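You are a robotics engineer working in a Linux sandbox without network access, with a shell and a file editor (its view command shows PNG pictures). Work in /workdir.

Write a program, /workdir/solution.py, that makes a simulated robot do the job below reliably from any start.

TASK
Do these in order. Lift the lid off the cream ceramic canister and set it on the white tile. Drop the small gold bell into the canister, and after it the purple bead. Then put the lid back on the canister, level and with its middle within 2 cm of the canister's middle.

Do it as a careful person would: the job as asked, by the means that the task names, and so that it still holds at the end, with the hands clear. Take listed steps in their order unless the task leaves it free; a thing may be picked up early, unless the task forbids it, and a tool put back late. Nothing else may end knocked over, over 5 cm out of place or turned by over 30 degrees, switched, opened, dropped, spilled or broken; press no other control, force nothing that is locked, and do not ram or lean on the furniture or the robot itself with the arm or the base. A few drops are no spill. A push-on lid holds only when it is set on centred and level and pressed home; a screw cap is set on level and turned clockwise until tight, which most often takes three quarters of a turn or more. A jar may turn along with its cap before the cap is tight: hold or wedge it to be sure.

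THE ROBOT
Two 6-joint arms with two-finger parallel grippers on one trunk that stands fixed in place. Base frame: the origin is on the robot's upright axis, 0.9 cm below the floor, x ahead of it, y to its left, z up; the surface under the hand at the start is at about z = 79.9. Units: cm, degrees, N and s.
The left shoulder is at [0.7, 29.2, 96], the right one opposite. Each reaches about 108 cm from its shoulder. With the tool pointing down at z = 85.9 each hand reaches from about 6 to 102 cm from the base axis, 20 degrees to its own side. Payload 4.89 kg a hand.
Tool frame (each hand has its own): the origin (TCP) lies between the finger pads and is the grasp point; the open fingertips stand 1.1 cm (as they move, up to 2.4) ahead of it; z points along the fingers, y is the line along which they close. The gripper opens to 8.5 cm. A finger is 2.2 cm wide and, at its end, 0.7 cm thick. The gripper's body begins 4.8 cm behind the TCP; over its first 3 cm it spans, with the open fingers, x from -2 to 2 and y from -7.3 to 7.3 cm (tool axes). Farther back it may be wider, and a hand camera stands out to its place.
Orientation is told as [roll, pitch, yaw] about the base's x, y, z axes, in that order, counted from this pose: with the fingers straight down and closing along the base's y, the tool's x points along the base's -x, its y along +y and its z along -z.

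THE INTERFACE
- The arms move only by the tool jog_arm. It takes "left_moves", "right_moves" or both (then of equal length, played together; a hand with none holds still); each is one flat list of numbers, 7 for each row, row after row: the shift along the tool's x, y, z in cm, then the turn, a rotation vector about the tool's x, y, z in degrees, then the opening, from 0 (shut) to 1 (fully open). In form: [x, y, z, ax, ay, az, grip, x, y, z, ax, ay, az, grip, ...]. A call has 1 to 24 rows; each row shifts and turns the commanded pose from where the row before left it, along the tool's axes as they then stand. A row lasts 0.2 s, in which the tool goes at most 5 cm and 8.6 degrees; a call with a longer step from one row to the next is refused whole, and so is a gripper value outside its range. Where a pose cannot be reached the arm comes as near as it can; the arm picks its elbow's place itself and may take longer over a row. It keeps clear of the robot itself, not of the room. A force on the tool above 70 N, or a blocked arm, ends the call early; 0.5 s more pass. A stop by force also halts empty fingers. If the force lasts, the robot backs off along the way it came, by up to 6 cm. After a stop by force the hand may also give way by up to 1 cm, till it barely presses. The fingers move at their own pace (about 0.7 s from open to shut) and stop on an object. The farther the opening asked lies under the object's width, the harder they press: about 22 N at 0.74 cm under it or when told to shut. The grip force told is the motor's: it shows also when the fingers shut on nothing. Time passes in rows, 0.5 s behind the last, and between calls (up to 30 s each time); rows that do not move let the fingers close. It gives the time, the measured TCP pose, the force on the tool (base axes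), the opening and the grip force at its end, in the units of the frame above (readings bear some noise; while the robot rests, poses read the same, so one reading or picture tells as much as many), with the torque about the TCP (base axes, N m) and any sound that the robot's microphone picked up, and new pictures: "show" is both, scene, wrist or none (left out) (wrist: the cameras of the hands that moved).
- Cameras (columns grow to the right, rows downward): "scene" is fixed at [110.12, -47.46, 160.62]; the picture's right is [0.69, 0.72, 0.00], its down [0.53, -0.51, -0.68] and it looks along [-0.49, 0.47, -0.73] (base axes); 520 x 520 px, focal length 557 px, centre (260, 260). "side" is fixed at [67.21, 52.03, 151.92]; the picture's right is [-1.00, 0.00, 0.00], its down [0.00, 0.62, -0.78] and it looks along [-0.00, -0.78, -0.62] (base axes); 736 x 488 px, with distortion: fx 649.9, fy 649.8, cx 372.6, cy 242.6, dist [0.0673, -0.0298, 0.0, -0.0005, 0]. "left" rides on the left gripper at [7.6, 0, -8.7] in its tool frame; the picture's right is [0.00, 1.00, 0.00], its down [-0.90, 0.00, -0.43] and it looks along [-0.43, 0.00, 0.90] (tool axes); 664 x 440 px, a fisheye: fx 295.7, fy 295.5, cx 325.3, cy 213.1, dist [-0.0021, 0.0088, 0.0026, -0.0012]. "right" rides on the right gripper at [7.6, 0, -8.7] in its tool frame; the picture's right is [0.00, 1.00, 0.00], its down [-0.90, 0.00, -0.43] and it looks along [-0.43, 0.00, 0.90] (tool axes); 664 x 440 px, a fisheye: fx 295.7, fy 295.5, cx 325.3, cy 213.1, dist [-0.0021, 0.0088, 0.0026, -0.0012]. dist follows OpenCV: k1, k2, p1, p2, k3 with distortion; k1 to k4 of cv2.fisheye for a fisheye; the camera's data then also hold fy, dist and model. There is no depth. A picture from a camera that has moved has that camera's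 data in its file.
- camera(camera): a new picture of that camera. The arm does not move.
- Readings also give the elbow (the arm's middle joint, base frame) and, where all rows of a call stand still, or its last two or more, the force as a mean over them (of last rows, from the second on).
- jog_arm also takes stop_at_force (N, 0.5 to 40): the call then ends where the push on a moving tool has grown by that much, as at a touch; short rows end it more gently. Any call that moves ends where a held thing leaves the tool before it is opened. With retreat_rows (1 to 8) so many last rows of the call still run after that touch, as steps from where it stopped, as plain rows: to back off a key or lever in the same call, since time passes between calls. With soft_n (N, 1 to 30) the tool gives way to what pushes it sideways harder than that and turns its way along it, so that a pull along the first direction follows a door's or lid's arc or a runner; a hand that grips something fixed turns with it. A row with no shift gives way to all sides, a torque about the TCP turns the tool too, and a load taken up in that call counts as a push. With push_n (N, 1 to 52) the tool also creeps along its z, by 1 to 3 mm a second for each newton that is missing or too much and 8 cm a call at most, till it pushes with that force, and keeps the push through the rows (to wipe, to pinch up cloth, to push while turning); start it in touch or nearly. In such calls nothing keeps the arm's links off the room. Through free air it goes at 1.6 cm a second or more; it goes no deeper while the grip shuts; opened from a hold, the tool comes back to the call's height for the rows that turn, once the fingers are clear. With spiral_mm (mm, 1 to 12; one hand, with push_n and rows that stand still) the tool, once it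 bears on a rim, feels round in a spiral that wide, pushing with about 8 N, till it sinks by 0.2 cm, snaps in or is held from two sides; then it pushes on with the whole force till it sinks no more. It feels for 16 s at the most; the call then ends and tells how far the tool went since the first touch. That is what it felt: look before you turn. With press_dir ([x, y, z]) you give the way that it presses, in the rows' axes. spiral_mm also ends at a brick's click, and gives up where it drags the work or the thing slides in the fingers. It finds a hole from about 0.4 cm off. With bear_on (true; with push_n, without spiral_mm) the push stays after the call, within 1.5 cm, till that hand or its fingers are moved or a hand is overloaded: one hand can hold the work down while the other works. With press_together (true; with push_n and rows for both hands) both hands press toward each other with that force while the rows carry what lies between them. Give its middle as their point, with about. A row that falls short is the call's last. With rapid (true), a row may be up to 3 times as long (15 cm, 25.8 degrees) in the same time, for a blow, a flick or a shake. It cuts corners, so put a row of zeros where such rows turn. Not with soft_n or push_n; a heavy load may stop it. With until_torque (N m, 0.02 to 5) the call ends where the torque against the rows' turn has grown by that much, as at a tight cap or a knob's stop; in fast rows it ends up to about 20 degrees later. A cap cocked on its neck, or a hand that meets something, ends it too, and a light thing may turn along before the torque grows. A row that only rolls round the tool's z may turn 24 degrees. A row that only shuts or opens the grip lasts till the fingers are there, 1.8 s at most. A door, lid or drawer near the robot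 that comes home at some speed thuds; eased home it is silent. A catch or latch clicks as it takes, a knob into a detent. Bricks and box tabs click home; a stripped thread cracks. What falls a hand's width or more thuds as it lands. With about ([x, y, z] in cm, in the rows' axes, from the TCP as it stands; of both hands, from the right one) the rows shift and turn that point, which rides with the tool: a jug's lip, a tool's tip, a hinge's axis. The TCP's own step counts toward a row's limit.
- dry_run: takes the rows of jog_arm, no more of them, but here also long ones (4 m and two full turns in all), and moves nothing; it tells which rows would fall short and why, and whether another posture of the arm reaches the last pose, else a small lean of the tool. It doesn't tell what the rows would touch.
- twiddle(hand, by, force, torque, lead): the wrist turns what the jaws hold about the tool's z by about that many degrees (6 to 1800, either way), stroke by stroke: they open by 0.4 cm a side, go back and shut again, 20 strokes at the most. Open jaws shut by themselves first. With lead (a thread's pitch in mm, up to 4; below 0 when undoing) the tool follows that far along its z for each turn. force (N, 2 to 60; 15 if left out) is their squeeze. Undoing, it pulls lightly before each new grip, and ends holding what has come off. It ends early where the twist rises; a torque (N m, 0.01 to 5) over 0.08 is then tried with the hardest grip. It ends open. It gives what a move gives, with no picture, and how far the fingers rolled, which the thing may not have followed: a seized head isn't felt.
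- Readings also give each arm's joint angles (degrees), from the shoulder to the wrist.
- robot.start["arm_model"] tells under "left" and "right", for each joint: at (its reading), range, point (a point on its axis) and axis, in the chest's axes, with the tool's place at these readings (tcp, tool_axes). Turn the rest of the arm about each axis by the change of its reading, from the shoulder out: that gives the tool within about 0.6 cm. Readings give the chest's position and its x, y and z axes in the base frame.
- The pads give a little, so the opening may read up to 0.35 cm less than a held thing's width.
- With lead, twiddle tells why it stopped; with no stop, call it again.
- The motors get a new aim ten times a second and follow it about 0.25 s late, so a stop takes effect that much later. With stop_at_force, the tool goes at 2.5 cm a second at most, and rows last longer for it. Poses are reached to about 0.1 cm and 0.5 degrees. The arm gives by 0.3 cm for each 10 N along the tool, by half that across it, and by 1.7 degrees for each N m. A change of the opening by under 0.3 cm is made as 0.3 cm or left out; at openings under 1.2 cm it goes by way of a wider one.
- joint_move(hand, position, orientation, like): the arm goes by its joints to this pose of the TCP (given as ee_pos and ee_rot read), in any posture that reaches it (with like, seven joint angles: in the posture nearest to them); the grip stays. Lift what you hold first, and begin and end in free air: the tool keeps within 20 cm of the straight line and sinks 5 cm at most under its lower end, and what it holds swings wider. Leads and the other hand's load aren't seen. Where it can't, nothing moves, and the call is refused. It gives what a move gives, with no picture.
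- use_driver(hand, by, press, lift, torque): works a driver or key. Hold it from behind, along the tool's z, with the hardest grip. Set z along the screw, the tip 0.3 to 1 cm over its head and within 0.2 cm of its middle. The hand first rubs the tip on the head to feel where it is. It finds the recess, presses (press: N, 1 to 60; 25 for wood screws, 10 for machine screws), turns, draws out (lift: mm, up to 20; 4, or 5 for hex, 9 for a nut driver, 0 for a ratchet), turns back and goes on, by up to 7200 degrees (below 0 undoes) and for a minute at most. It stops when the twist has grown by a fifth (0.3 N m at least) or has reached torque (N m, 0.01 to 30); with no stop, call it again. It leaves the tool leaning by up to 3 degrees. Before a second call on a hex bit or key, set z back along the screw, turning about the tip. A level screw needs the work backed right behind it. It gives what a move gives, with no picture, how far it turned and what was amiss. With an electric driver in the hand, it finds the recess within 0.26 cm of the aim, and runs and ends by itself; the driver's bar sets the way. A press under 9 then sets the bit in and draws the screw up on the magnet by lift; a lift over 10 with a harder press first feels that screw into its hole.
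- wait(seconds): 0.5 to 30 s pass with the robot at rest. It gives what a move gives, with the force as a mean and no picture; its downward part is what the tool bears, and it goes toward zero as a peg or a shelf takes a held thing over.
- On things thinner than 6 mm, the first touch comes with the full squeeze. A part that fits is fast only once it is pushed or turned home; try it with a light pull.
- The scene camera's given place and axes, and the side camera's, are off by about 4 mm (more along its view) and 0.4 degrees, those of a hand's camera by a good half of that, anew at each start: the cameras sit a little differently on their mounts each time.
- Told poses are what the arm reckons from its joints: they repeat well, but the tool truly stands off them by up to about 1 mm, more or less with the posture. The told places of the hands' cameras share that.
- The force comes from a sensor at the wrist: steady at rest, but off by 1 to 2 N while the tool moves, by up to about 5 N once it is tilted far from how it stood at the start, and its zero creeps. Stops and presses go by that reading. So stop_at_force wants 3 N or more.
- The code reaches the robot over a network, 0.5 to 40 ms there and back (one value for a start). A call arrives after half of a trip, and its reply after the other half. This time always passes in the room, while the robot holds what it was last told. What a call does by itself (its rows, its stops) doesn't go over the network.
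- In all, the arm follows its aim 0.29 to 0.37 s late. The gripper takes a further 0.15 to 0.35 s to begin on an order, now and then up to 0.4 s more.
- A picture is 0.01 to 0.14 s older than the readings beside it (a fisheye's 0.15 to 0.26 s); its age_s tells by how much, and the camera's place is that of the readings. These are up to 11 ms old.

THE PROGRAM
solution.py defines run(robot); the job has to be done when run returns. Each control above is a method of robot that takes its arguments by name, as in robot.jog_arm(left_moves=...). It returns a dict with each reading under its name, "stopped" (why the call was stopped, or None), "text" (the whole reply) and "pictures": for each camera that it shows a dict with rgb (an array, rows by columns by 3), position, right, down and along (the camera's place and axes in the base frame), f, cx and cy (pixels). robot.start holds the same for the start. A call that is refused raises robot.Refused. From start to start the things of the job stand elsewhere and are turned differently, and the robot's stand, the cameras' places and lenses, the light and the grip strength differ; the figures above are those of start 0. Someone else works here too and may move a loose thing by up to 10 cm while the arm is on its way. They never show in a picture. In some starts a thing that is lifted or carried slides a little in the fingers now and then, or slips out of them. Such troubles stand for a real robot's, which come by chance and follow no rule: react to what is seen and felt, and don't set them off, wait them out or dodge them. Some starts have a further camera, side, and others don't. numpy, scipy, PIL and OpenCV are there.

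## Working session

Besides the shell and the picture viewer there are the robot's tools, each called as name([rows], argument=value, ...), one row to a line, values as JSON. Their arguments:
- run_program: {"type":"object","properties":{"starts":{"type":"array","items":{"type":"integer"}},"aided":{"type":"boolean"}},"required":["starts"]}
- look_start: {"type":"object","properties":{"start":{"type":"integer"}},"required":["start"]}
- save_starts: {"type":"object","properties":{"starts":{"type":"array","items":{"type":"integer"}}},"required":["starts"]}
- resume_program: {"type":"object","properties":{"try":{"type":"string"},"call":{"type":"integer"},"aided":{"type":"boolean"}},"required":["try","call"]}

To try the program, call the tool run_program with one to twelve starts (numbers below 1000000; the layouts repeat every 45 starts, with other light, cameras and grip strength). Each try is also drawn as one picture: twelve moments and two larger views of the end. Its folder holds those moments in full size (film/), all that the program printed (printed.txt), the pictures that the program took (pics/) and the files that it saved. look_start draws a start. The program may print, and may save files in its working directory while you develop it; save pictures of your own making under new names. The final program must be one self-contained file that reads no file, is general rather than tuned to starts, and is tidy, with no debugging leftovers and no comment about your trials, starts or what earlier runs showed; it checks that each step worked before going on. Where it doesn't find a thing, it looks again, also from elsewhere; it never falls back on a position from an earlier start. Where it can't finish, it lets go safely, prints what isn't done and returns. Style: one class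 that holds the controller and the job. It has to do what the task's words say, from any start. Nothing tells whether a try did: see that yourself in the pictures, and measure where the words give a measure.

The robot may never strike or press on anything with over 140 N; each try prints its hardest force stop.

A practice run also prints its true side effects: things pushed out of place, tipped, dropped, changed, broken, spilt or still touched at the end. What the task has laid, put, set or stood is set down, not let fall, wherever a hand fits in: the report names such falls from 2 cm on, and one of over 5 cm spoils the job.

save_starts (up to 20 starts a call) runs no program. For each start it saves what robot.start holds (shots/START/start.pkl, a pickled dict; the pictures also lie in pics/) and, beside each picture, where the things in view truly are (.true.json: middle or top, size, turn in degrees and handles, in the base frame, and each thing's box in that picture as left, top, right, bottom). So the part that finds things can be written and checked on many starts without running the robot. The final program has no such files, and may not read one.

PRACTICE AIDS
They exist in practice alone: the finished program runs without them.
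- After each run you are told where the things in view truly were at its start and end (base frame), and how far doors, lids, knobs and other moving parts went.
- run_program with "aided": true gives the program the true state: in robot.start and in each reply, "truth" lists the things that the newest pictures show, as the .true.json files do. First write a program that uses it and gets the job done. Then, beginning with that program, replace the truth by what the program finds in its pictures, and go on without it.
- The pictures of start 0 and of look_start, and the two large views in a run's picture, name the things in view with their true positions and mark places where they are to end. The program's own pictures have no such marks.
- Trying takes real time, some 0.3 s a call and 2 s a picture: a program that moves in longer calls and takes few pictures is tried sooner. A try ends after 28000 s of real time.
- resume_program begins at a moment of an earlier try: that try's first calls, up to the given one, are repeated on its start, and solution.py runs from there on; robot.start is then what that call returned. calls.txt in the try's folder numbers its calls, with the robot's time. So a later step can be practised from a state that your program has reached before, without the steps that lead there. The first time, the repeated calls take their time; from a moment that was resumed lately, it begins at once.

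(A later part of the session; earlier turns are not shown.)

```bash
cd /workdir; sed -n 1,480p dev/job.py
```

```text
"""Open the canister, drop in the bell and then the bead, and close it again.

Lengths are in cm and angles in degrees, in the base frame unless said otherwise.
A pose is [x, y, z, heading, tilt]: the TCP, the compass direction of the side that
bears the hand camera, and how far the fingers lean that way. The jaws always close
along a level line. Leaning outward adds reach and lets the camera look straight down.
"""
from contextlib import suppress
from itertools import product

import cv2
import numpy as np
from scipy import ndimage, signal
from scipy.optimize import least_squares
from scipy.spatial.transform import Rotation

HANDS = ("left", "right")
UP = np.array([0.0, 0.0, 1.0, 0.0, 0.0])

# The things. The lid's heights count from its foot, the plug that sits in the rim.
RIM_RADIUS, RIM_HEIGHT, WALL = 4.6, 10.0, 0.45
LID_RADIUS, LID_PLUG, LID_EDGE, LID_DOME = 4.65, 0.5, 1.4, 2.0
KNOB_RADIUS, KNOB_MIDDLE = 1.1, 3.05
DOME_SLOPE = 0.5            # what fingers that close on the knob must rise to clear the dome
TILE_HALF, TILE_HEIGHT = 5.0, 0.6
BALL_RADIUS = 0.95
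BALL_MIDDLE = {"bell": 0.95, "bead": 0.8}
LID_FOOT = {"tile": TILE_HEIGHT, "canister": RIM_HEIGHT - LID_PLUG}
HELD_WIDTH = {"lid": (1.2, 2.7), "bell": (0.8, 2.4), "bead": (0.8, 2.4), "canister": (0.15, 1.3)}
CLUTTER_HEIGHT = 17.0       # allowed for whatever else stands about
CLUTTER_FROM = 66.0         # nearer than this x the arms pass high over everything

# The hand.
FULL_WIDTH, PAD_HALF, PAD_LENGTH, PAD_THICKNESS = 8.5, 1.1, 3.75, 0.75
PAD_BEVEL = 0.12
PAD_GAP = 0.12              # left under the fingertips when they close
CAMERA_PLACE = np.array([7.6, 0.0, -8.7])
KNOB_OPENING, WALL_OPENING, BALL_OPENINGS = 4.2, 2.6, (3.9, 3.0)
OVER_RIM, OVER_LID, OVER_ALL = 15.0, 18.5, 22.0     # the TCP's height when passing over them

# The space in front of the robot that is searched.
AREA_MIDDLE, AREA_HALF = (80.0, 0.0), (35.0, 55.0)
TABLE_HEIGHTS = np.arange(76.0, 83.1, 1.0)

# The least evidence that one close picture has to give for a thing.
SEEN = {"canister": 0.45, "lid": 0.5, "tile": 0.5, "bell": 0.35, "bead": 0.35}
EASY_PICK, HARD_PICK = 4.5, 14.0    # the most that a roomy and a tight way to a ball cost
ATTEMPTS = 6


class CanisterJob:
    """Controller and job. A step that goes wrong raises RuntimeError and is tried anew."""

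    def __init__(self, robot):
        self.robot = robot
        self.reading = robot.start
        self.arms = {hand: self.measure_arm(hand) for hand in HANDS}
        self.opening = {hand: FULL_WIDTH for hand in HANDS}
        self.mount_error = {hand: np.zeros(3) for hand in HANDS}
        self.cameras = list(robot.start["pictures"])
        self.table = TABLE_HEIGHTS.max()        # height of the table top, until it is measured
        self.at = {}                            # where each thing was last seen (x, y)
        self.lid_foot = LID_FOOT["canister"]    # above the table
        self.tile_yaw = 0.0
        self.trinkets = []                      # small things that the fingers must miss
        self.clutter = None                     # map of the distance to big things
        self.not_at = []                        # (name, place) where a close look was in vain
        self.tried_pinches = []                 # poses that are not to be repeated
        self.canister_moves = []                # (from, to) while the canister is set aside
        self.way_out = {}                       # per hand: the pose in free air it came down from
        self.held = {}                          # per hand: (name, pinch pose, pose in free air)
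        self.lifted = set()                     # what has been in the fingers

    # ------------------------------------------------------------------ geometry

    @staticmethod
    def direction(heading):
        """Level unit vectors (x, y, 0)."""
        angle = np.radians(heading)
        return np.stack([np.cos(angle), np.sin(angle), 0 * angle], -1)

    def axes(self, pose):
        """The tool's axes as matrix columns; works on arrays of poses too."""
        ahead, tilt = self.direction(pose[..., 3]), np.radians(pose[..., 4])
        cos, sin = np.cos(tilt)[..., None], np.sin(tilt)[..., None]
        x, z = cos * ahead + sin * UP[:3], sin * ahead - cos * UP[:3]
        return np.stack([x, np.cross(z, x), z], -1)

    @staticmethod
    def fingertip(width):
        """How far the fingertips stand ahead of the TCP: they swing on a linkage."""
        return np.sqrt(5.715 ** 2 - (width / 2 - 0.55) ** 2) - 3.27

    def hand_blocks(self, width):
        """The gripper as tapered blocks: two faces (x0, x1, y0, y1, z) each, in tool axes."""
        y, z = width / 2, self.fingertip(width)
        pad = (-PAD_HALF, PAD_HALF, y, y + PAD_THICKNESS)
        half = np.array([
            [(*pad, z), (*pad, z - PAD_LENGTH)],
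            [(-0.8, 0.8, y + 0.7, y + 1.4, z - 0.3), (-1.4, 1.4, y + 0.2, y + 3.1, z - 4.6)],
            [(-2.0, 2.0, y + 0.1, y + 3.1, z - 4.0), (-2.0, 2.0, 0.7, 6.9, -6.8)],
            [(-2.0, 2.0, 0.7, 6.9, -6.8), (-2.0, 2.0, 0.7, 6.0, -9.3)],
            [(-1.5, 1.5, 0.0, 3.0, -4.8), (-3.0, 3.0, 0.0, 3.0, -8.0)],
            [(-6.0, -3.0, 0.0, 2.2, -7.9), (-6.0, -3.0, 0.0, 2.2, -12.0)]])
        blocks = []
        for front, back in [*half, *(half * [1, 1, -1, -1, 1])]:
            a, b, c = np.mgrid[0:1:3j, 0:1:4j, 0:1:6j].reshape(3, -1)
            x0, x1, y0, y1, depth = (front + c[:, None] * (back - front)).T
            blocks.append(np.stack([x0 + a * (x1 - x0), y0 + b * (y1 - y0), depth], -1))
        return blocks

    def lowest_point(self, tilt, width):
        """How far the lowest corner of the fingers lies under the TCP."""
        tilt = np.radians(tilt)
        return self.fingertip(width) * np.cos(tilt) + PAD_HALF * abs(np.sin(tilt))

    def pinch_pose(self, place, ground, middle, heading, tilt):
        """The pose whose pads close on a ball with its middle that high over the ground."""
        cos, sin = np.cos(np.radians(tilt)), np.sin(np.radians(tilt))
        rise = PAD_GAP + self.lowest_point(tilt, 2 * BALL_RADIUS) - middle
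        across = -0.8 * sin
        ahead = (across + rise * sin) / cos
        x, y = place - ahead * self.direction(heading)[:2]
        return np.array([x, y, ground + middle + rise, heading, tilt])

    def knob_pose(self, place, foot, heading, tilt):
        """The pose that grips the knob of a lid whose foot is that high over the table."""
        dome = self.table + foot + LID_DOME
        return self.pinch_pose(place, dome, KNOB_MIDDLE - LID_DOME, heading, tilt)

    @staticmethod
    def shifted(pose, by):
        return pose + np.pad(by, (0, 5 - len(by)))

    @staticmethod
    def at_height(pose, z):
        return pose + (z - pose[2]) * UP

    # ------------------------------------------------------------------ arm model

    def measure_arm(self, hand):
        """The arm's base and link lengths, from the model that the robot gives."""
        model = self.robot.start["arm_model"][hand]
        point, axis = np.array(model["point"]), np.array(model["axis"])
        return {"base": point[0] + self.robot.start["chest position"],
                "side": np.sign(point[0, 1]),
                "upper": np.linalg.norm(np.cross(point[3] - point[1], axis[1])),
                "fore": np.linalg.norm(np.cross(point[4] - point[3], axis[1])),
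                "offset": abs((point[5] - point[0]) @ axis[1]),
                "wrist": abs((point[6] - point[5]) @ axis[5]),
                "hand": abs((model["tcp"] - point[5]) @ axis[6]),
                "roll": model["range"][6][1]}

    def posture(self, hand, poses):
        """Inverse kinematics: the arm's bearing, spare reach, spare roll and wrist joints."""
        arm, axes = self.arms[hand], self.axes(poses)
        knuckle = poses[..., :3] - arm["hand"] * axes[..., 2]
        dx, dy, _ = np.moveaxis(knuckle - arm["base"], -1, 0)
        bearing = np.arctan2(dy, dx) + arm["side"] * np.arcsin(arm["offset"] / np.hypot(dx, dy))
        leftward = np.stack([-np.sin(bearing), np.cos(bearing), 0 * bearing], -1)
        link = np.cross(axes[..., 2], leftward)
        link /= np.linalg.norm(link, axis=-1, keepdims=True)
        bend = knuckle - arm["wrist"] * link
        wrist = bend + arm["side"] * arm["offset"] * leftward
        roll = np.degrees(np.arccos(np.clip(-(link * axes[..., 0]).sum(-1), -1, 1)))
        return {"bearing": np.degrees(bearing),
                "reach": arm["upper"] + arm["fore"] - np.linalg.norm(wrist - arm["base"], axis=-1),
                "roll": arm["roll"] - roll,
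                "joints": np.stack([knuckle, (knuckle + bend) / 2, bend, (bend + wrist) / 2, wrist,
                                    wrist + 0.1 * (arm["base"] - wrist)], -2)}

    def reaches(self, hand, poses, spare=0.0):
        """Whether the arm gets to all these poses, with some cm of reach to spare."""
        posture = self.posture(hand, np.asarray(poses))
        return np.all(posture["reach"] > 0.3 + spare) and np.all(posture["roll"] > 1 + 3 * spare)

    def off_tile(self, place):
        """How far a place lies outside the tile's edge; below 0 on the tile."""
        sides = self.direction(self.tile_yaw + np.array([0, 90]))[:, :2]
        beyond = abs(sides @ (place - self.at["tile"])) - TILE_HALF
        return np.linalg.norm(np.maximum(beyond, 0)) + min(beyond.max(), 0)

    def obstacles(self, target=None):
        """What a hand that goes for the target must miss, as upright tubes:
        (x, y, radius, half of the wall, top). A radius of 0 makes a solid post."""
        tubes = [(*self.at["canister"], RIM_RADIUS - WALL / 2, WALL / 2 + 0.1, RIM_HEIGHT)]
        if target != "lid":
            knob_top = self.lid_foot + KNOB_MIDDLE + KNOB_RADIUS
            tubes.append((*self.at["lid"], 0, LID_RADIUS, self.lid_foot + LID_DOME))
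            tubes.append((*self.at["lid"], 0, KNOB_RADIUS, knob_top))
        if target in BALL_MIDDLE:
            tubes += [(*place, 0, BALL_RADIUS, 2.2) for place in self.trinkets
                      if np.linalg.norm(place - self.at[target]) > 1.5]
            if self.off_tile(self.at[target]) > 0:
                corners = self.direction(self.tile_yaw + np.arange(45, 360, 90))[:, :2]
                tubes.append((*self.at["tile"], 0, TILE_HALF, TILE_HEIGHT))
                tubes += [(*corner, 0, 1.8, TILE_HEIGHT) for corner in self.at["tile"] + 5 * corners]
        return np.array(tubes) + [0, 0, 0, 0, self.table]

    def body(self, hand, poses, width):
        """Wrist, camera and gripper at these poses as balls: their middles and radii."""
        poses = np.atleast_2d(poses)
        bulk = [(8.2, 0, -10.0, 2.3), (5.0, 0, -11.5, 1.5)]
        bulk += [(0, 0, z, 4.2) for z in (-10.5, -13.5, -16.5, -19.5)]
        balls = np.vstack([bulk, np.pad(np.vstack(self.hand_blocks(width)), ((0, 0), (0, 1)))])
        points = poses[:, None, :3] + balls[:, :3] @ self.axes(poses).transpose(0, 2, 1)
        joints = self.posture(hand, poses)["joints"]
        return (np.concatenate([joints, points], 1),
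                np.concatenate([np.full(joints.shape[1], 6.0), balls[:, 3]]))

    @staticmethod
    def gap(aside, over):
        """The distance of a point that far beside and over an upright body; below 0 inside."""
        return np.where((aside > 0) & (over > 0), np.hypot(aside, over), np.maximum(aside, over))

    def clearance(self, hand, poses, width, tubes):
        """The least distance from the tubes and, but for the fingers, from the table."""
        points, radii = self.body(hand, poses, width)
        least = (points[..., 2] - radii - self.table)[:, radii > 0].min()
        for x, y, radius, wall, top in tubes:
            aside = abs(np.hypot(points[..., 0] - x, points[..., 1] - y) - radius) - wall
            least = min(least, (self.gap(aside, points[..., 2] - top) - radii).min())
        return least

    def crowding(self, hand, poses, width):
        """How many cm the arm lacks of a good distance from the big things that stand about."""
        points, radii = self.body(hand, poses, width)
        cells = np.moveaxis(points[..., :2] - AREA_MIDDLE + AREA_HALF, -1, 0)
        aside = ndimage.map_coordinates(self.clutter, cells, order=1, mode="nearest")
        gap = self.gap(aside, points[..., 2] - self.table - CLUTTER_HEIGHT)
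        return max(0.0, (0.5 + 1.25 * radii - gap).max())

    # ------------------------------------------------------------------ motion

    def tool_frame(self, hand):
        turn = Rotation.from_euler("xyz", self.reading[hand + "_ee_rot"], degrees=True)
        return np.array(self.reading[hand + "_ee_pos"]), turn.as_matrix() * [-1, 1, -1]

    def pose(self, hand):
        position, axes = self.tool_frame(hand)
        return np.array([*position, np.degrees(np.arctan2(axes[0, 1], -axes[1, 1])),
                         np.degrees(np.arctan2(axes[2, 0], -axes[2, 2]))])

    def width(self, hand):
        return self.reading[hand + "_width"]

    def path(self, hand, corners, step):
        """The poses along straight lines, turning the way that the wrist's range allows."""
        corners = np.array(corners)
        bearing = self.posture(hand, corners)["bearing"]
        corners[:, 3] = bearing + (corners[:, 3] - bearing) % 360
        poses = []
        for a, b in zip(corners, corners[1:]):
            count = max(np.linalg.norm((b - a)[:3]) / step, np.linalg.norm((b - a)[3:]) / 7.5, 1)
            poses.extend(np.linspace(a, b, int(np.ceil(count)) + 1)[1:])
        return np.array(poses)

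    def move(self, hand, *corners, step=3.0, **options):
        """Go along straight lines through the poses; False if the arm was stopped on the way."""
        position, axes = self.tool_frame(hand)
        rows = []
        for pose in self.path(hand, [self.pose(hand), *corners], step):
            turn = Rotation.from_matrix(axes.T @ self.axes(pose)).as_rotvec(degrees=True)
            rows.append([*(pose[:3] - position) @ axes, *turn, self.opening[hand] / FULL_WIDTH])
            position, axes = pose[:3], self.axes(pose)
        for first in range(0, len(rows), 24):
            moves = {hand + "_moves": np.ravel(rows[first:first + 24]).tolist()}
            self.reading = self.robot.jog_arm(**moves, **options)
            if self.reading["stopped"]:
                return False
        return True

    def go(self, hand, *corners, **options):
        """A move that has to arrive, with whatever the hand holds."""
        if not self.reaches(hand, corners):
            raise RuntimeError(f"the place is out of the {hand} arm's reach")
        arrived = self.move(hand, *corners, **options)
        self.check_hold(hand)
        if not arrived or np.linalg.norm((self.pose(hand) - corners[-1])[:3]) > 1.0:
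            raise RuntimeError(f"the {hand} arm fell short: {self.reading['stopped']}")

    def grip(self, hand, opening):
        self.opening[hand] = opening
        self.reading = self.robot.jog_arm(**{hand + "_moves": [0] * 6 + [opening / FULL_WIDTH]})

    def open_wide(self, hand):
        if self.opening[hand] < FULL_WIDTH:
            self.grip(hand, FULL_WIDTH)

    def holds(self, hand):
        """Whether the fingers stand as wide as what they took hold of."""
        least, most = HELD_WIDTH[self.held[hand][0]]
        return least < self.width(hand) < most

    def check_hold(self, hand):
        if hand in self.held and not self.holds(hand):
            raise RuntimeError(f"the {self.held[hand][0]} is not in the fingers")

    def take_hold(self, hand, name):
        self.held[hand] = name, self.pose(hand), self.way_out[hand]
        self.lifted.add(name)
        self.grip(hand, 0.0)
        self.check_hold(hand)

    def let_go(self, hand):
        """Ease the grip first, so that the thing settles between the fingers."""
        del self.held[hand]
        self.grip(hand, self.width(hand) + 0.6)
        self.grip(hand, self.width(hand) + 0.8)

    def touch_down(self, hand, pose, above, below, force=4):
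        """Feel downward for a touch that is due at the pose; how far over it the touch came."""
        if self.move(hand, pose + above * UP, step=0.5, stop_at_force=force + 2):
            self.move(hand, pose - below * UP, step=0.1, stop_at_force=force)
        self.check_hold(hand)
        if "force" not in (self.reading["stopped"] or ""):
            raise RuntimeError("nothing was felt where a touch was due")
        return self.pose(hand)[2] - pose[2]

    def rest_pose(self, hand, like):
        """Upright beside the work, with the wrist rolled about as in the given pose."""
        rest = np.array([50.0, 34.0 * self.arms[hand]["side"], self.table + 33.0, 0.0, 0.0])
        roll = np.clip((like[3] - self.posture(hand, like)["bearing"]) % 360, 15, 345)
        rest[3] = self.posture(hand, rest)["bearing"] + roll
        return rest

    def park(self, hand):
        rest = self.rest_pose(hand, self.pose(hand))
        if np.linalg.norm((rest - self.pose(hand))[:3]) > 2.0:
            self.go(hand, rest, step=4.5)

    def travel(self, hand, goal):
        """Cross free air to a pose over the work, with the other arm out of the way."""
        self.park(HANDS[1 - HANDS.index(hand)])
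        here = self.pose(hand)
        for route in ([goal],
                      [np.r_[here[:3], goal[3:]], goal],
                      [np.r_[goal[:3], here[3:]], goal],
                      [self.rest_pose(hand, here), self.rest_pose(hand, goal), goal]):
            poses = self.path(hand, [here, *route], 3.0)
            if (self.reaches(hand, poses)
                    and self.clearance(hand, poses, self.width(hand), self.obstacles()) > 1.0):
                return self.go(hand, *route, step=2.5 if hand in self.held else 4.0)
        raise RuntimeError(f"the {hand} arm has no free way")

    def withdraw(self, hand):
        """Go back up the way the hand came down."""
        if hand in self.way_out:
            self.go(hand, self.way_out[hand], step=2.0)
            del self.way_out[hand]

    # ------------------------------------------------------------------ cameras

    @staticmethod
    def project(picture, points):
        """The pixels (column, row) at which the points show."""
        offset = points - picture["position"]
        x, y, z = (offset @ picture[axis] for axis in ("right", "down", "along"))
        if picture.get("model") == "fisheye":
            aside = np.maximum(np.hypot(x, y), 1e-9)
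            angle = np.minimum(np.arctan2(aside, z), 1.5)
            scale = angle * np.polyval([*picture["dist"][::-1], 1], angle ** 2) / aside
            u, v = x * scale, y * scale
        else:
            k1, k2, p1, p2, k3 = picture.get("dist", np.zeros(5))
            a, b = np.clip([x, y] / np.maximum(z, 1e-3), -3, 3)
            r2 = np.minimum(a * a + b * b, 1.0)
            scale = np.polyval([k3, k2, k1, 1], r2)
            u = a * scale + 2 * p1 * a * b + p2 * (r2 + 2 * a * a)
            v = b * scale + 2 * p2 * a * b + p1 * (r2 + 2 * b * b)
        return np.stack([picture["cx"] + picture["f"] * u,
                         picture["cy"] + picture.get("fy", picture["f"]) * v], -1)

    def sample(self, picture, layer, points):
        """The values of a layer of the picture at a two-dimensional array of points."""
        pixels = self.project(picture, points).astype(np.float32)
        return cv2.remap(layer, pixels, None, cv2.INTER_LINEAR, borderMode=cv2.BORDER_REPLICATE)

    def calibrate(self, hand, picture):
        """Find how far the hand camera sits off its told place, by the fingers' outline."""
        position, axes = self.tool_frame(hand)
        y, z = self.width(hand) / 2, self.fingertip(self.width(hand))
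        near, outer = PAD_HALF - PAD_BEVEL, y + PAD_THICKNESS
        outline = np.array([(near, outer, z - 0.9), (near, outer, z), (near, y, z),
                            (-PAD_HALF, y, z), (-PAD_HALF, y, z - PAD_LENGTH)])
        points, normals = [], []
        for side in (1, -1):
            corners = position + (outline * [1, side, 1]) @ axes.T
            for a, b in zip(corners, corners[1:]):
                normal = side * np.cross(a - picture["position"], b - a)
                points.extend(np.linspace(a, b, 12)[2:-2])
                normals.extend([0.05 * normal / np.linalg.norm(normal)] * 8)
        points, normals = np.array(points), np.array(normals)
        red = picture["rgb"][..., 0].astype(np.float32)
        error = np.zeros(3)
        for spacing, blur in ((0.1, 1.5), (0.02, 0.8)):
            trials = error + spacing * np.mgrid[-9:10, -9:10, -9:10].reshape(3, -1).T
            edge = points - (trials @ axes.T)[:, None]
            layer = cv2.GaussianBlur(red, (0, 0), blur)
            contrast = (self.sample(picture, layer, edge + normals)
                        - self.sample(picture, layer, edge - normals))
            merit = np.tanh(contrast / 60).mean(1) - 0.05 * (trials ** 2).sum(1)
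            error = trials[merit.argmax()]
        self.mount_error[hand] = error

    def prepare(self, camera, picture):
        """The picture with its camera's true place and a mask of what the hand leaves clear."""
        picture = dict(picture, rgb=picture["rgb"].astype(np.float32))
        clear = np.zeros(picture["rgb"].shape[:2], np.float32)
        clear[2:-2, 2:-2] = 1
        if picture.get("model") == "fisheye":
            rows, columns = np.indices(clear.shape)
            clear *= np.hypot(columns - picture["cx"], rows - picture["cy"]) < 1.12 * picture["f"]
        if camera in HANDS:
            position, axes = self.tool_frame(camera)
            picture["position"] = picture["position"] + axes @ self.mount_error[camera]
            for block in self.hand_blocks(self.width(camera)):
                pixels = self.project(picture, position + block @ axes.T)
                cv2.fillConvexPoly(clear, cv2.convexHull(pixels.round().astype(np.int32)), 0)
        picture["clear"] = cv2.erode(clear, np.ones((5, 5)))
        return picture

    def look(self, camera):
        return self.prepare(camera, self.robot.camera(camera=camera)["pictures"][camera])

    def look_around(self):
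        return [self.look(camera) for camera in self.cameras]

    def overlook(self, place, height, hand=None):
        """A picture from right above a place, or from as near to it as a hand gets."""
        hand = hand or self.nearer_hand(place)
        homeward = self.arms[hand]["base"][:2] - place
        for share, (_, *lean) in product(np.arange(0, 0.5, 0.02), self.leans(hand, place, 22.5)):
            pose = np.array([*(place + share * homeward), self.table + height, *lean])
            pose = self.shifted(pose, -(self.axes(pose) @ CAMERA_PLACE)[:2])
            if pose[4] <= 45 and self.reaches(hand, pose, 1.0):
                self.open_wide(hand)
                self.travel(hand, pose)
                return self.look(hand)
        raise RuntimeError(f"the {hand} arm gets to no viewpoint")

    # ------------------------------------------------------------------ finding things

    @staticmethod
    def plane(middle, half, z, cell):
        """A level grid of points."""
        x, y = (np.arange(-h, h + cell / 2, cell) + m
                for m, h in zip(middle, np.broadcast_to(half, 2)))
        return np.stack(np.meshgrid(x, y, [z], indexing="ij"), -1)[:, :, 0]

    @staticmethod
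    def ring_mean(layer, inner, outer, cell):
        count = int(outer / cell) + 1
        radius = cell * np.hypot(*np.mgrid[-count:count + 1, -count:count + 1])
        kernel = ((radius >= inner) & (radius <= outer)).astype(np.float32)
        return cv2.filter2D(layer, -1, kernel / kernel.sum())

    @staticmethod
    def logs(rgb):
        """Red, green and blue on a scale on which a tint doesn't depend on the light."""
        return np.moveaxis(np.log(rgb + 12), -1, 0)

    @staticmethod
    def shades(rgb):
        """Paleness, which tells glaze from wood, and creaminess, which tells lid from tile."""
        red, green, blue = np.moveaxis(rgb, -1, 0)
        return green + blue - 0.5 * red, 3 * green - red - blue

    def outline_height(self, name):
        """The height of the edge or the middle by which a thing is found."""
        heights = {"canister": RIM_HEIGHT, "lid": self.lid_foot + LID_EDGE, "tile": TILE_HEIGHT}
        return self.table + {**heights, **BALL_MIDDLE}[name]

    def outline_evidence(self, name, view, clear, cell):
        """For each turn and cell: how much of the thing's bright outline shows around it.
        Where the picture is burnt out to white, the lid's outline gets the benefit of the doubt."""
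        def slope(shade):
            steps = np.array(np.gradient(cv2.GaussianBlur(shade, (0, 0), 1)))
            return steps * clear / np.sqrt((steps ** 2).sum(0) + 5.0 ** 2)
```

```bash
cd /workdir; sed -n 481,900p dev/job.py
```

```text
        def match(slopes, outside, doubt=0.0):
            kernel = np.array(np.gradient(np.clip(0.5 - outside / cell, 0, 1)), np.float32)
            kernel /= np.hypot(*kernel).sum()
            in_view, unsure = (cv2.filter2D(part, -1, np.hypot(*kernel)) for part in (clear, burnt))
            seen = sum(map(cv2.filter2D, slopes, (-1, -1), kernel))
            return (seen + doubt * unsure) / np.maximum(in_view, 0.65)

        pale, cream = map(slope, self.shades(view))
        burnt = (view.min(-1) > 240) * (clear - np.maximum(np.hypot(*pale), np.hypot(*cream)))
        count = int(1.5 * TILE_HALF / cell)
        x, y = cell * np.mgrid[-count:count + 1, -count:count + 1]
        if name == "tile":
            squares = [np.maximum(abs(x * c + y * s), abs(y * c - x * s))
                       for c, s, _ in self.direction(np.arange(0, 90, 5))]
            return np.array([match(pale, square - TILE_HALF) for square in squares])
        radius = np.hypot(x, y)
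        hollow = -match(pale, radius - RIM_RADIUS + WALL + cell)
        if name == "canister":
            return np.minimum(match(pale, radius - RIM_RADIUS), hollow + 0.3)[None]
        edge = np.maximum(*(match(slopes, radius - LID_RADIUS, 0.7) for slopes in (pale, cream)))
        return (edge - np.maximum(hollow, 0))[None]

    def ball_evidence(self, name, view, clear, cell):
        """For each cell: how well a patch of the ball's colour and size lies on light ground."""
        red, green, blue = self.logs(cv2.GaussianBlur(view, (0, 0), 0.08 / cell))
        ground = (clear > 0) & (red - blue > 0.15)
        if not ground.any():
            return 0 * clear
        if name == "bead":
            purple = blue - green
            colour = np.minimum(purple - 0.5 * np.median(purple[ground]) - 0.2, 2.5 * (red - green))
        else:
            yellow = green - blue - abs(red - green - 0.1)
            colour = np.minimum(yellow - np.median(yellow[ground]) - 0.08,
                                np.median(blue[ground]) - blue)
        colour = np.clip(colour / 0.2, 0, 1) * clear
        dark = (green < np.median(green[ground]) - 0.8) * clear
        return (self.ring_mean(colour, 0, BALL_RADIUS, cell)
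                - self.ring_mean(np.maximum(1.5 * colour, 0.8 * dark), 1.5, 2.2, cell))

    def top_view(self, picture, grid):
        """The picture laid onto a level grid, and where on it nothing is known to hide it."""
        return (self.sample(picture, picture["rgb"], grid),
                np.floor(self.sample(picture, picture["clear"], grid) + 0.01))

    def evidence(self, name, picture, grid):
        """Maps, up to 1, of how much the picture speaks for the thing at the grid's points."""
        view, clear = self.top_view(picture, grid)
        cell = grid[1, 0, 0] - grid[0, 0, 0]
        if name in BALL_MIDDLE:
            return self.ball_evidence(name, view, clear, cell)[None]
        return self.outline_evidence(name, view, cv2.erode(clear, np.ones((3, 3))), cell)

    def spot(self, name, pictures, z):
        """The place in the whole area on which the pictures agree best, and their evidence."""
        grid = self.plane(AREA_MIDDLE, AREA_HALF, z, 0.25)
        slack = cv2.getStructuringElement(cv2.MORPH_ELLIPSE, (7, 7))
        maps = [cv2.dilate(self.evidence(name, picture, grid).max(0), slack)
                for picture in pictures]
        total = cv2.GaussianBlur((np.maximum(maps, 0) ** 3).sum(0), (0, 0), 1.5)
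        for other, place in self.not_at:
            if other == name:
                total[np.linalg.norm(grid[..., :2] - place, axis=-1) < 2.0] *= 0.3
        best = np.unravel_index(total.argmax(), total.shape)
        return grid[best][:2], total[best]

    def spot_near(self, name, picture, place, within, z):
        """The best place within some cm of a given one, its evidence and the thing's turn."""
        grid = self.plane(place, within + 8.0, z, 0.1 if name in BALL_MIDDLE else 0.2)
        maps = self.evidence(name, picture, grid)
        maps *= np.linalg.norm(grid[..., :2] - place, axis=-1) <= within
        turn, *best = np.unravel_index(maps.argmax(), maps.shape)
        return grid[tuple(best)][:2], maps.max(), 90.0 * turn / len(maps)

    def fit_circle(self, picture, place, z, radius):
        """The middle (x, y, z) of a level round edge; its size in the picture gives the z."""
        spokes = self.direction(np.arange(0, 360, 3))
        radii = radius + np.arange(-0.7, 0.7, 0.02)
        points = np.array([*place, z]) + spokes[:, None] * radii[:, None]
        view, clear = self.top_view(picture, points)
        shades = self.shades(cv2.GaussianBlur(view, (0, 0), sigmaX=3, sigmaY=0.6))
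        fall = -np.gradient(shades, axis=2).min(0)
        usable = clear.all(1) & (fall.max(1) > 1.0)
        edge = points[np.arange(len(spokes)), fall.argmax(1), :2][usable]
        if len(edge) < 24:
            return np.array([*place, z])
        x, y, size = least_squares(
            lambda c: np.r_[np.linalg.norm(edge - c[:2], axis=1) - c[2], 0.3 * (c[2] - radius)],
            [*place, radius], loss="cauchy", f_scale=0.06).x
        return picture["position"] + ([x, y, z] - picture["position"]) * radius / size

    def see(self, name, picture, within=12.0):
        """Note where a close picture shows the thing. Gives how far that is from where it was
        thought to be; infinity if it doesn't show."""
        z = self.outline_height(name)
        place, evidence, turn = self.spot_near(name, picture, self.at[name], within, z)
        if evidence < SEEN[name]:
            return np.inf
        if name == "tile":
            self.tile_yaw = turn
        elif name not in BALL_MIDDLE:
            radius = LID_RADIUS if name == "lid" else RIM_RADIUS
            place = self.fit_circle(picture, place, z, radius)[:2]
        moved, self.at[name] = np.linalg.norm(place - self.at[name]), place
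        return moved

    def confirm(self, name, picture, tolerance):
        """A close picture has to show the thing about where it is thought to be."""
        if self.see(name, picture, within=tolerance + 1.5) > tolerance:
            raise RuntimeError(f"the {name} is not where it should be")

    def lid_rise(self, picture):
        """How much higher than thought the lid stands in a close picture."""
        z = self.outline_height("lid")
        return self.fit_circle(picture, self.at["lid"], z, LID_RADIUS)[2] - z

    def roundness(self, view, cell):
        """For each cell: how much of a sharp outline of a ball's size runs around it."""
        down, across = np.gradient(self.logs(view), axis=(1, 2))
        edges = ((down + 1j * across) ** 2).sum(0)
        edges /= abs(edges) + 0.06 ** 2
        x, y = cell * np.mgrid[-12:13, -12:13]
        ring = abs(np.hypot(x, y) - BALL_RADIUS + 0.08) < 0.125
        return signal.fftconvolve(edges, ring * np.exp(-2j * np.arctan2(y, x)) / ring.sum(), "same").real

    def see_trinkets(self, picture, place):
        """Note the small round things near a place that stand out from the wood around them."""
        cell = 0.1
        grid = self.plane(place, 14.0, self.table + 1.0, cell)
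        view, clear = self.top_view(picture, grid)
        around = cv2.medianBlur(view.astype(np.uint8), 35).astype(np.float32)
        view = cv2.GaussianBlur(view, (0, 0), 0.8)
        red, green, blue = self.logs(view) - self.logs(around)
        odd = np.clip(np.hypot(red - blue, green) / 0.16 - 0.5, 0, 1) * clear
        merit = (self.ring_mean(odd, 0, 0.9, cell) - 1.5 * self.ring_mean(odd, 1.3, 1.9, cell)
                 + self.roundness(view, cell))
        self.trinkets = []
        while merit.max() > 0.8:
            found = grid[np.unravel_index(merit.argmax(), merit.shape)][:2]
            self.trinkets.append(found)
            merit[np.linalg.norm(grid[..., :2] - found, axis=-1) < 1.6] = 0
        self.trinkets = [found for found in self.trinkets
                         if np.linalg.norm(found - self.at["canister"]) > RIM_RADIUS]

    def has_footing(self, picture, place):
        """Whether wood, and no grey floor, shows where the canister is to stand."""
        grid = self.plane(self.at["canister"] - (8.0, 0.0), 20.0, self.table, 0.25)
        view, clear = self.top_view(picture, grid)
        red, _, blue = self.logs(view)
        grey = red - blue < np.percentile((red - blue)[clear > 0], 70) - 0.2
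        there, here = (np.linalg.norm(grid[..., :2] - middle, axis=-1)
                       for middle in (place, self.at["canister"]))
        return np.mean((grey * clear)[(there < RIM_RADIUS + 1) & (here > RIM_RADIUS + 2.5)]) < 0.2

    def see_clutter(self, pictures):
        """Map the big things: where most cameras see something dark instead of table or floor."""
        grid = self.plane(AREA_MIDDLE, AREA_HALF, self.table + 2.0, 1.0)
        votes = np.zeros(grid.shape[:2])
        for camera, picture in zip(self.cameras, pictures):
            view, clear = self.top_view(picture, grid)
            if clear.any():
                dark = view[..., 1] < 0.45 * np.percentile(view[..., 1][clear > 0], 75)
                votes += clear * np.where(dark, 1, -1) * (2.5 if camera in HANDS else 1)
        votes[grid[..., 0] < CLUTTER_FROM] = 0
        patches = ndimage.label(ndimage.binary_opening(votes > 0, np.ones((3, 3))))[0]
        taken = (patches > 0) & (np.bincount(patches.ravel())[patches] > 60)
        self.clutter = ndimage.distance_transform_edt(~taken) - ndimage.distance_transform_edt(taken)

    def search(self, name, pictures, heights=None):
        """Find a thing anywhere, looking from further places if need be; gives its height."""
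        heights = [self.outline_height(name)] if heights is None else heights
        middle = self.at.get("canister", np.array(AREA_MIDDLE))
        viewpoints = [] if self.held else [(0, 13), (0, -13), (5, 0), (-18, 10), (-18, -20)]
        while True:
            found = [self.spot(name, pictures, z) for z in heights]
            best = np.argmax([evidence for _, evidence in found])
            if found[best][1] > (0.25 if name in BALL_MIDDLE else 0.4):
                self.at[name] = found[best][0]
                return heights[best]
            if not viewpoints:
                raise RuntimeError(f"the {name} is nowhere to be seen")
            pictures = [*pictures, self.overlook(middle + viewpoints.pop(0), OVER_ALL)]

    def close_in(self, name, approach):
        """Repeat an approach, which gives a picture, until the thing shows where it was aimed."""
        for _ in range(4):
            picture = approach()
            moved = self.see(name, picture)
            if moved < 1.5:
                return picture
            if moved == np.inf:
                self.not_at.append((name, self.at[name]))
                self.search(name, self.look_around())
        raise RuntimeError(f"the {name} is never where it seemed to be")

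    # ------------------------------------------------------------------ planning

    def nearer_hand(self, place):
        return min(HANDS, key=lambda hand: np.linalg.norm(place - self.arms[hand]["base"][:2]))

    def leans(self, hand, place, liked_tilt, any_way=False):
        """Ways (cost, heading, tilt) to hold the hand over a place, the handiest first."""
        arm = self.arms[hand]
        outward = np.degrees(np.arctan2(*(place - arm["base"][:2])[::-1]))
        turns = range(-175, 181, 5) if any_way else range(-60, 46, 5)
        tilts = np.arange(-15 if any_way else 20, 48 if any_way else 56, 2.5)
        return sorted((abs(tilt - liked_tilt) / 10 + abs(turn - 10) / 60,
                       outward - arm["side"] * turn, tilt) for turn in turns for tilt in tilts)

    def plan_lid(self, place, foot):
        """The (hand, heading, tilt) that takes the lid and sets it down there; None if none does."""
        ends = ((self.at["lid"], self.lid_foot), (place, foot))
        options = []
        for hand, arm in self.arms.items():
            farther = max(self.at["lid"], place, key=lambda p: np.linalg.norm(p - arm["base"][:2]))
            options += [(*lean, hand) for lean in self.leans(hand, farther, 22.5)]
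        best, least = None, np.inf
        for cost, heading, tilt, hand in sorted(options):
            if cost >= least:
                break
            poses = [self.knob_pose(*end, heading, tilt) for end in ends]
            poses = [self.at_height(pose, z) for pose in poses
                     for z in np.linspace(pose[2], self.table + OVER_LID, 6)]
            if self.reaches(hand, poses, 0.6):
                gap = self.clearance(hand, poses, FULL_WIDTH, self.obstacles("lid"))
                cost += (3 * (not self.reaches(hand, poses, 1.3)) + 6 * max(0, 1.3 - gap) ** 2
                         + self.crowding(hand, poses, KNOB_OPENING))
                if gap > 0.2 and cost < least:
                    best, least = (hand, heading, tilt), cost
        return best

    def plan_drop(self, hand):
        """The pose over the canister that the hand gets to most handily; None if there is none."""
        here, options = self.pose(hand), []
        for cost, heading, tilt in self.leans(hand, self.at["canister"], 22.5):
            pose = self.pinch_pose(self.at["canister"], self.table, BALL_RADIUS, heading, tilt)
            pose = self.at_height(pose, self.table + OVER_RIM)
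            if self.reaches(hand, pose, 1.3):
                options.append((cost + len(self.path(hand, [here, pose], np.inf)) / 8, pose))
        return min(options, key=lambda option: option[0], default=(0, None))[1]

    def plan_pick(self, name, limit):
        """The best (hand, opening, pinch pose, pose in free air) for a ball; None if each way
        costs more than the limit."""
        place, tubes = self.at[name], self.obstacles(name)
        ground = self.table + TILE_HEIGHT * (self.off_tile(place) < 0)
        options = sorted((cost + 0.5 * (hand != self.nearer_hand(place)), heading, tilt, hand)
                         for hand in HANDS if self.plan_drop(hand) is not None
                         for cost, heading, tilt in self.leans(hand, place, 17.5, any_way=True))
        best = None
        for cost, heading, tilt, hand in options:
            if cost >= limit:
                break
            pinch = self.pinch_pose(place, ground, BALL_MIDDLE[name], heading, tilt)
            if not self.reaches(hand, pinch) or self.crowding(hand, pinch, BALL_OPENINGS[0]) > 3:
                continue
            cost += sum(1.0 for spare in (0.4, 0.8) if not self.reaches(hand, pinch, spare))
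            cost += sum(1.5 for tried in self.tried_pinches
                        if np.linalg.norm((tried - pinch)[:2]) < 2 and abs(tried[3] - heading) < 28)
            rise = self.table + OVER_RIM - pinch[2]
            back = -np.tan(np.radians(tilt)) * self.direction(heading)
            for narrow, opening in enumerate(BALL_OPENINGS):
                if self.clearance(hand, pinch, opening, tubes) < 0.1:
                    continue
                for slant in (0.0, 0.5):
                    free = self.shifted(pinch, rise * (UP[:3] + slant * back))
                    poses = np.linspace(pinch, free, 9)
                    if self.reaches(hand, poses):
                        gap = self.clearance(hand, poses, opening, tubes)
                        total = (cost + 1.5 * narrow + 0.2 * slant + 6 * max(0, 1.3 - gap) ** 2
                                 + 1.5 * self.crowding(hand, poses, opening))
                        if gap > 0.1 and total < limit:
                            best, limit = (hand, opening, pinch, free), total
        return best

    def free_of_trinkets(self, places, radius):
        return all(np.linalg.norm(places - trinket, axis=-1).min() > radius + BALL_RADIUS
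                   for trinket in self.trinkets)

    def plan_room(self, name, picture, limit):
        """A free place near the canister where it would be out of the way to a ball, or None."""
        home, room = self.at["canister"], RIM_RADIUS + 0.7
        for distance, heading in product((4, 7, 10, 13), (180, 150, 210, 120, 240, 90, 270)):
            way = home + np.linspace(3, distance, 6)[:, None] * self.direction(heading)[:2]
            if (min(map(self.off_tile, way)) > room and self.free_of_trinkets(way, room)
                    and self.has_footing(picture, way[-1])):
                self.at["canister"] = way[-1]
                roomy = self.plan_pick(name, limit)
                self.at["canister"] = home
                if roomy:
                    return way[-1]
        return None

    # ------------------------------------------------------------------ the lid

    def find_lid(self):
        """Find the lid, on the canister or down on the tile or table, then canister and tile."""
        pictures = self.look_around()
        feet = np.array([TILE_HEIGHT / 2, LID_FOOT["canister"]])
        if self.search("lid", pictures, self.table + feet + LID_EDGE) > self.table + RIM_HEIGHT:
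            self.lid_foot, self.at["canister"] = LID_FOOT["canister"], self.at["lid"]
        else:
            self.lid_foot = TILE_HEIGHT * (self.off_tile(self.at["lid"]) < 0)
            self.search("canister", pictures)
        return pictures

    def take_lid(self, hand, heading, tilt):
        """Grip the lid by its knob and lift it. The first touch also tells the table's height."""
        def knob():
            return self.knob_pose(self.at["lid"], self.lid_foot, heading, tilt)

        def approach():
            self.travel(hand, self.at_height(knob(), self.table + OVER_LID))
            return self.look(hand)

        self.open_wide(hand)
        self.close_in("lid", approach)
        self.way_out[hand] = self.at_height(knob(), self.table + OVER_LID)
        if self.lid_foot == LID_FOOT["canister"]:
            self.at["canister"] = self.at["lid"]
        else:
            self.go(hand, self.way_out[hand], knob() + 4.0 * UP, stop_at_force=8)
            self.confirm("lid", self.look(hand), 1.5)
        dome = knob() - DOME_SLOPE * UP
        self.opening[hand] = KNOB_OPENING
        self.go(hand, dome + 3.5 * UP)
        early = self.touch_down(hand, dome, 1.0, 1.2)
        if early > 1.5:
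            raise RuntimeError("the fingers met something above the lid")
        if "lid" not in self.lifted:
            self.table += np.clip(early, -0.5, 0.5)
        self.go(hand, dome + (early + DOME_SLOPE) * UP)
        self.take_hold(hand, "lid")
        self.go(hand, self.pose(hand) + 1.5 * UP, step=0.5)
        self.withdraw(hand)

    def mask_lid(self, picture, edge):
        outline = edge + (LID_RADIUS + 0.3) * self.direction(np.arange(0, 360, 10))
        cv2.fillPoly(picture["clear"], [self.project(picture, outline).round().astype(np.int32)], 0)

    def look_with_lid(self, hand):
        """A picture with the held lid masked out, and the middle of its edge from the TCP."""
        picture, pose = self.look(hand), self.pose(hand)
        edge = pose[:3] - self.knob_pose(np.zeros(2), 0, *pose[3:])[:3]
        z = edge[2] + self.table + LID_EDGE
        place = self.spot_near("lid", picture, edge[:2], 1.5, z)[0]
        edge = self.fit_circle(picture, place, z, LID_RADIUS)
        self.mask_lid(picture, edge)
        return picture, edge - pose[:3]

    def check_rim_hidden(self, picture):
        """No open rim may show beside the place where the lid covers the canister."""
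        place, evidence, _ = self.spot_near("canister", picture, self.at["canister"], 12.0,
                                            self.outline_height("canister"))
        if evidence > SEEN["canister"] and np.linalg.norm(place - self.at["canister"]) > 1.0:
            raise RuntimeError("the canister is not under the lid")

    def set_lid(self, hand, place, foot):
        """Carry the held lid over a place, set it down there and let go."""
        knob = self.knob_pose(place, foot, *self.held[hand][2][3:])
        self.go(hand, self.at_height(knob, self.table + OVER_LID), step=2.0)
        self.way_out[hand] = self.at_height(knob, self.table + OVER_LID)
        self.go(hand, knob + 2.5 * UP, stop_at_force=8)
        picture, offset = self.look_with_lid(hand)
        if foot == LID_FOOT["canister"]:
            self.check_rim_hidden(picture)
        seat = np.r_[[*place, self.table + foot + LID_EDGE] - offset, knob[3:]]
        if self.touch_down(hand, seat, 1.2, 1.2) > 1.6:
            raise RuntimeError("the lid met something on its way down")
        self.at["lid"], self.lid_foot = place, foot
        self.let_go(hand)
        self.go(hand, self.pose(hand) + 4.0 * UP, step=1.5)
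        self.open_wide(hand)
        self.withdraw(hand)

    def bring_lid_nearer(self):
        """Set the lid on a free part of the table, where the other arm can take it over."""
        middle = (self.at["tile"] + self.at["canister"]) / 2 - (15.0, 0.0)
        self.see_trinkets(self.overlook(middle, OVER_ALL), middle)
        for place in middle + np.array(list(product((0, -4, 4), (0, -6, 6)))):
            plan = self.free_of_trinkets(place, LID_RADIUS + 1.5) and self.plan_lid(place, 0.0)
            if plan:
                self.take_lid(*plan)
                return self.set_lid(plan[0], place, 0.0)
        raise RuntimeError("no hand gets at the lid")

    def fetch_lid(self, goal):
        """Lift the lid with a hand that also reaches the goal; gives that hand."""
        if self.plan_lid(self.at[goal], LID_FOOT[goal]) is None:
            self.bring_lid_nearer()
        plan = self.plan_lid(self.at[goal], LID_FOOT[goal])
        if plan is None:
            raise RuntimeError(f"neither arm reaches both the lid and the {goal}")
        self.close_in(goal, lambda: self.overlook(self.at[goal], OVER_LID, plan[0]))
        self.take_lid(*plan)
        return plan[0]

    def open_canister(self, again):
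        """Lift the lid off, set it on the tile and see that it stands there."""
        if again:
            self.search("tile", self.find_lid())
        hand = self.fetch_lid("tile")
        self.set_lid(hand, self.at["tile"], TILE_HEIGHT)
        picture = self.look(hand)
        self.confirm("lid", picture, 1.2)
        self.confirm("tile", picture, 1.2)

    def close_canister(self, again):
        """Put the lid back and see that it has sunk into the rim, where it lies level."""
        def approach():
            pose = self.knob_pose(self.at["canister"], 0, *lean)
            pose = self.shifted(pose, -9.5 * self.direction(lean[0]))
            self.go(hand, self.at_height(pose, self.table + OVER_LID), step=2.0)
            return self.look_with_lid(hand)[0]

        if again:
            self.find_lid()
            if self.lid_foot == LID_FOOT["canister"]:
                self.open_canister(again)
        hand = self.fetch_lid("canister")
```

```bash
cd /workdir; sed -n 901,1400p dev/job.py
```

```text
        lean = self.held[hand][2][3:]
        self.close_in("canister", approach)
        self.set_lid(hand, self.at["canister"], LID_FOOT["canister"])
        picture = self.look(hand)
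        off = self.see("lid", picture, within=3.0)
        if off > 0.6 or (off > 0.3 and self.lid_rise(picture) > 0.3):
            raise RuntimeError("the lid has not sunk into the rim")
        self.mask_lid(picture, np.array([*self.at["lid"], self.outline_height("lid")]))
        self.check_rim_hidden(picture)

    # ------------------------------------------------------------------ the open canister

    def look_inside(self, hand=None):
        return self.close_in("canister", lambda: self.overlook(self.at["canister"], OVER_RIM, hand))

    def contents(self, picture):
        """The balls that a picture from over the open canister shows on its pale floor."""
        cell = 0.1
        grid = self.plane(self.at["canister"], RIM_RADIUS, self.table + 1.2, cell)
        view, clear = self.top_view(picture, grid)
        floor = clear * (np.linalg.norm(grid[..., :2] - self.at["canister"], axis=-1) < 4.0) > 0
        red, green, blue = self.logs(cv2.GaussianBlur(view, (0, 0), 1)[floor])
        redder, bluer = (tint - np.median(tint) for tint in (red - green, blue - green))
        patches = {"bell": bluer < -0.3, "bead": bluer > 0.25}
        return [name for name, patch in patches.items()
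                if np.sum(patch & (redder > 0.07)) * cell ** 2 > 0.6]

    def move_canister(self, place):
        """Take the open canister by its wall and carry it just over the table to a place."""
        hand = self.nearer_hand(max(place, self.at["canister"], key=np.linalg.norm))
        self.look_inside(hand)
        for _, heading, tilt in self.leans(hand, self.at["canister"], 20):
            wall = ((RIM_RADIUS - WALL / 2) * self.direction(heading + 90 * self.arms[hand]["side"])
                    - 1.5 * np.sin(np.radians(tilt)) * self.direction(heading))[:2]
            start, end = (np.array([*(middle + wall), self.table + RIM_HEIGHT + 0.2, heading, tilt])
                          for middle in (self.at["canister"], place))
            above = [self.at_height(pose, self.table + OVER_RIM) for pose in (start, end)]
            if self.reaches(hand, [start, end, *above], 0.6):
                break
        else:
            raise RuntimeError(f"the canister is out of the {hand} arm's reach")
        self.opening[hand] = WALL_OPENING
        self.travel(hand, above[0])
        self.way_out[hand] = above[0]
        self.go(hand, start, stop_at_force=6)
        self.take_hold(hand, "canister")
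        self.go(hand, start + UP, end + UP, step=0.5, stop_at_force=15)
        self.at["canister"], self.way_out[hand] = place, above[1]
        self.touch_down(hand, end, 0.9, 0.8, force=8)
        self.let_go(hand)
        self.withdraw(hand)

    def make_room(self, name):
        """Set the canister a little aside if that opens a better way to the ball."""
        home, behind = self.at["canister"], [self.at[name], *self.trinkets]
        front = home - (9.0, 0.0)
        picture = self.overlook(front, OVER_ALL)
        self.see_trinkets(picture, front)
        self.trinkets += behind
        place = self.plan_room(name, picture, EASY_PICK - 1)
        if place is None and self.plan_pick(name, HARD_PICK - 4) is None:
            place = self.plan_room(name, picture, HARD_PICK - 5)
        if place is not None:
            self.canister_moves.append((home, place))
            self.move_canister(place)

    def return_canister(self, _again):
        """Bring the canister back the way it came, unless someone has moved it since."""
        while self.canister_moves:
            home, aside = self.canister_moves[-1]
            self.look_inside()
            legs = np.linalg.norm(self.at["canister"] - [home, aside], axis=1)
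            if legs[0] > 1.0 and legs.sum() < np.linalg.norm(home - aside) + 3.0:
                self.move_canister(home)
            else:
                self.canister_moves.pop()

    # ------------------------------------------------------------------ bell and bead

    def size_up(self, name):
        """Look closely at a ball and at what stands around it."""
        picture = self.close_in(name, lambda: self.overlook(self.at[name], OVER_RIM))
        self.see("canister", picture)
        self.see_trinkets(picture, self.at[name])

    def take_ball(self, name, hand, opening, pinch, free):
        """Pinch the bell or the bead off the table and lift it."""
        near = pinch + (free - pinch) * 3.0 / (free - pinch)[2]
        planned = self.at[name]
        self.tried_pinches.append(pinch)
        self.opening[hand] = opening
        self.travel(hand, free)
        self.way_out[hand] = free
        self.go(hand, near, stop_at_force=8)
        self.confirm(name, self.look(hand), 0.9)
        pinch = self.shifted(pinch, self.at[name] - planned)
        lift = (PAD_GAP + self.lowest_point(pinch[4], 2 * BALL_RADIUS)
                - self.lowest_point(pinch[4], opening))
        self.go(hand, self.shifted(near, self.at[name] - planned))
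        if self.touch_down(hand, pinch - lift * UP, 0.6, 0.9) > 0.5:
            raise RuntimeError(f"the fingers met something beside the {name}")
        self.go(hand, self.at_height(pinch, self.pose(hand)[2] + lift))
        self.take_hold(hand, name)
        self.go(hand, near, step=1.0)
        self.withdraw(hand)

    def release_inside(self, hand):
        """Bring the held ball into the canister's mouth and let it go there."""
        def approach():
            pose = self.plan_drop(hand)
            if pose is None:
                raise RuntimeError(f"the canister is out of the {hand} arm's reach")
            self.travel(hand, pose)
            return self.look(hand)

        self.close_in("canister", approach)
        level = self.pinch_pose(self.at["canister"], self.table + RIM_HEIGHT, BALL_RADIUS,
                                *self.pose(hand)[3:])
        depth = max((depth for depth in np.arange(-1.0, 2.6, 0.5)
                     if self.clearance(hand, level - depth * UP, 3.3, self.obstacles()) > 0.8),
                    default=-1.0)
        self.way_out[hand] = self.at_height(level, self.table + OVER_RIM)
        self.go(hand, level + 1.5 * UP, level - depth * UP, stop_at_force=6)
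        self.confirm("canister", self.look(hand), 1.5)
        self.let_go(hand)
        self.withdraw(hand)

    def drop_ball(self, name):
        """Drop the bell or the bead into the canister and see that it lies there."""
        if name in self.lifted and name in self.contents(self.look_inside()):
            return
        pictures = self.look_around()
        self.search("canister", pictures)
        self.search(name, pictures)
        self.size_up(name)
        plan = self.plan_pick(name, EASY_PICK)
        if plan is None:
            self.make_room(name)
            self.size_up(name)
            plan = self.plan_pick(name, HARD_PICK)
        if plan is None:
            raise RuntimeError(f"no hand gets at the {name}")
        self.take_ball(name, *plan)
        self.release_inside(plan[0])
        if name not in self.contents(self.look_inside(plan[0])):
            raise RuntimeError(f"the {name} is not to be seen in the canister")

    # ------------------------------------------------------------------ the job

    def survey(self, again):
        """Find the closed canister, the tile, the table's height and what else stands about."""
        if again:
            pictures = self.look_around()
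        else:
            for hand in HANDS:
                self.calibrate(hand, self.robot.start["pictures"][hand])
            pictures = [self.prepare(*item) for item in self.robot.start["pictures"].items()]
        edge = self.lid_foot + LID_EDGE
        self.at["lid"] = self.at["canister"] = np.array(AREA_MIDDLE)
        self.table = self.search("lid", pictures, TABLE_HEIGHTS + edge) - edge
        self.at["canister"] = self.at["lid"]
        close = self.overlook(self.at["lid"], TABLE_HEIGHTS.max() - self.table + OVER_LID)
        self.table = self.search("lid", [*pictures, close], TABLE_HEIGHTS + edge) - edge
        if self.see("lid", close) == np.inf:
            self.not_at.append(("lid", self.at["lid"]))
            raise RuntimeError("the canister is not where it seemed to be")
        self.at["canister"] = self.at["lid"]
        self.table += self.lid_rise(close)
        self.search("tile", [*pictures, close])
        self.see_clutter(pictures)

    def set_back(self, hand):
        """Set what the hand holds down where it came from; the canister, where it is."""
        name, pinch, free = self.held[hand]
        if name != "canister":
            self.withdraw(hand)
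            self.way_out[hand] = free
            self.go(hand, free, step=2.0)
            self.move(hand, pinch + UP, stop_at_force=6)
        self.move(hand, self.at_height(self.pose(hand), self.table), step=0.2, stop_at_force=7)

    def recover(self):
        """After a mishap: let go safely and take the hands away, so that the cameras see all."""
        self.reading = self.robot.wait(seconds=0.5)
        for hand, (name, _, free) in list(self.held.items()):
            if name == "canister":
                self.way_out[hand] = self.at_height(self.pose(hand), free[2])
            if self.holds(hand):
                with suppress(RuntimeError, self.robot.Refused):
                    self.set_back(hand)
            self.let_go(hand)
        self.clear_away()

    def clear_away(self):
        for hand in HANDS:
            with suppress(RuntimeError, self.robot.Refused):
                self.withdraw(hand)
                self.park(hand)

    def attempt(self, what, step):
        for count in range(ATTEMPTS):
            try:
                step(count > 0)
                return True
            except (RuntimeError, self.robot.Refused) as trouble:
                print(f"Trying to {what}: {trouble}.")
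                self.recover()
        return False

    def run(self):
        tidying = "put the canister back in its place"
        steps = {"find the canister and the tile": self.survey,
                 "set the lid on the tile": self.open_canister,
                 "drop the bell in": lambda _again: self.drop_ball("bell"),
                 "drop the bead in": lambda _again: self.drop_ball("bead"),
                 tidying: self.return_canister,
                 "put the lid back on": self.close_canister}
        undone = []
        for what, step in steps.items():
            due = what == tidying or undone in ([], [tidying])
            if not (due and self.attempt(what, step)):
                undone.append(what)
        self.clear_away()
        print("Not done: " + "; ".join(undone) + "." if undone else "The job is done.")


def run(robot):
    CanisterJob(robot).run()
```

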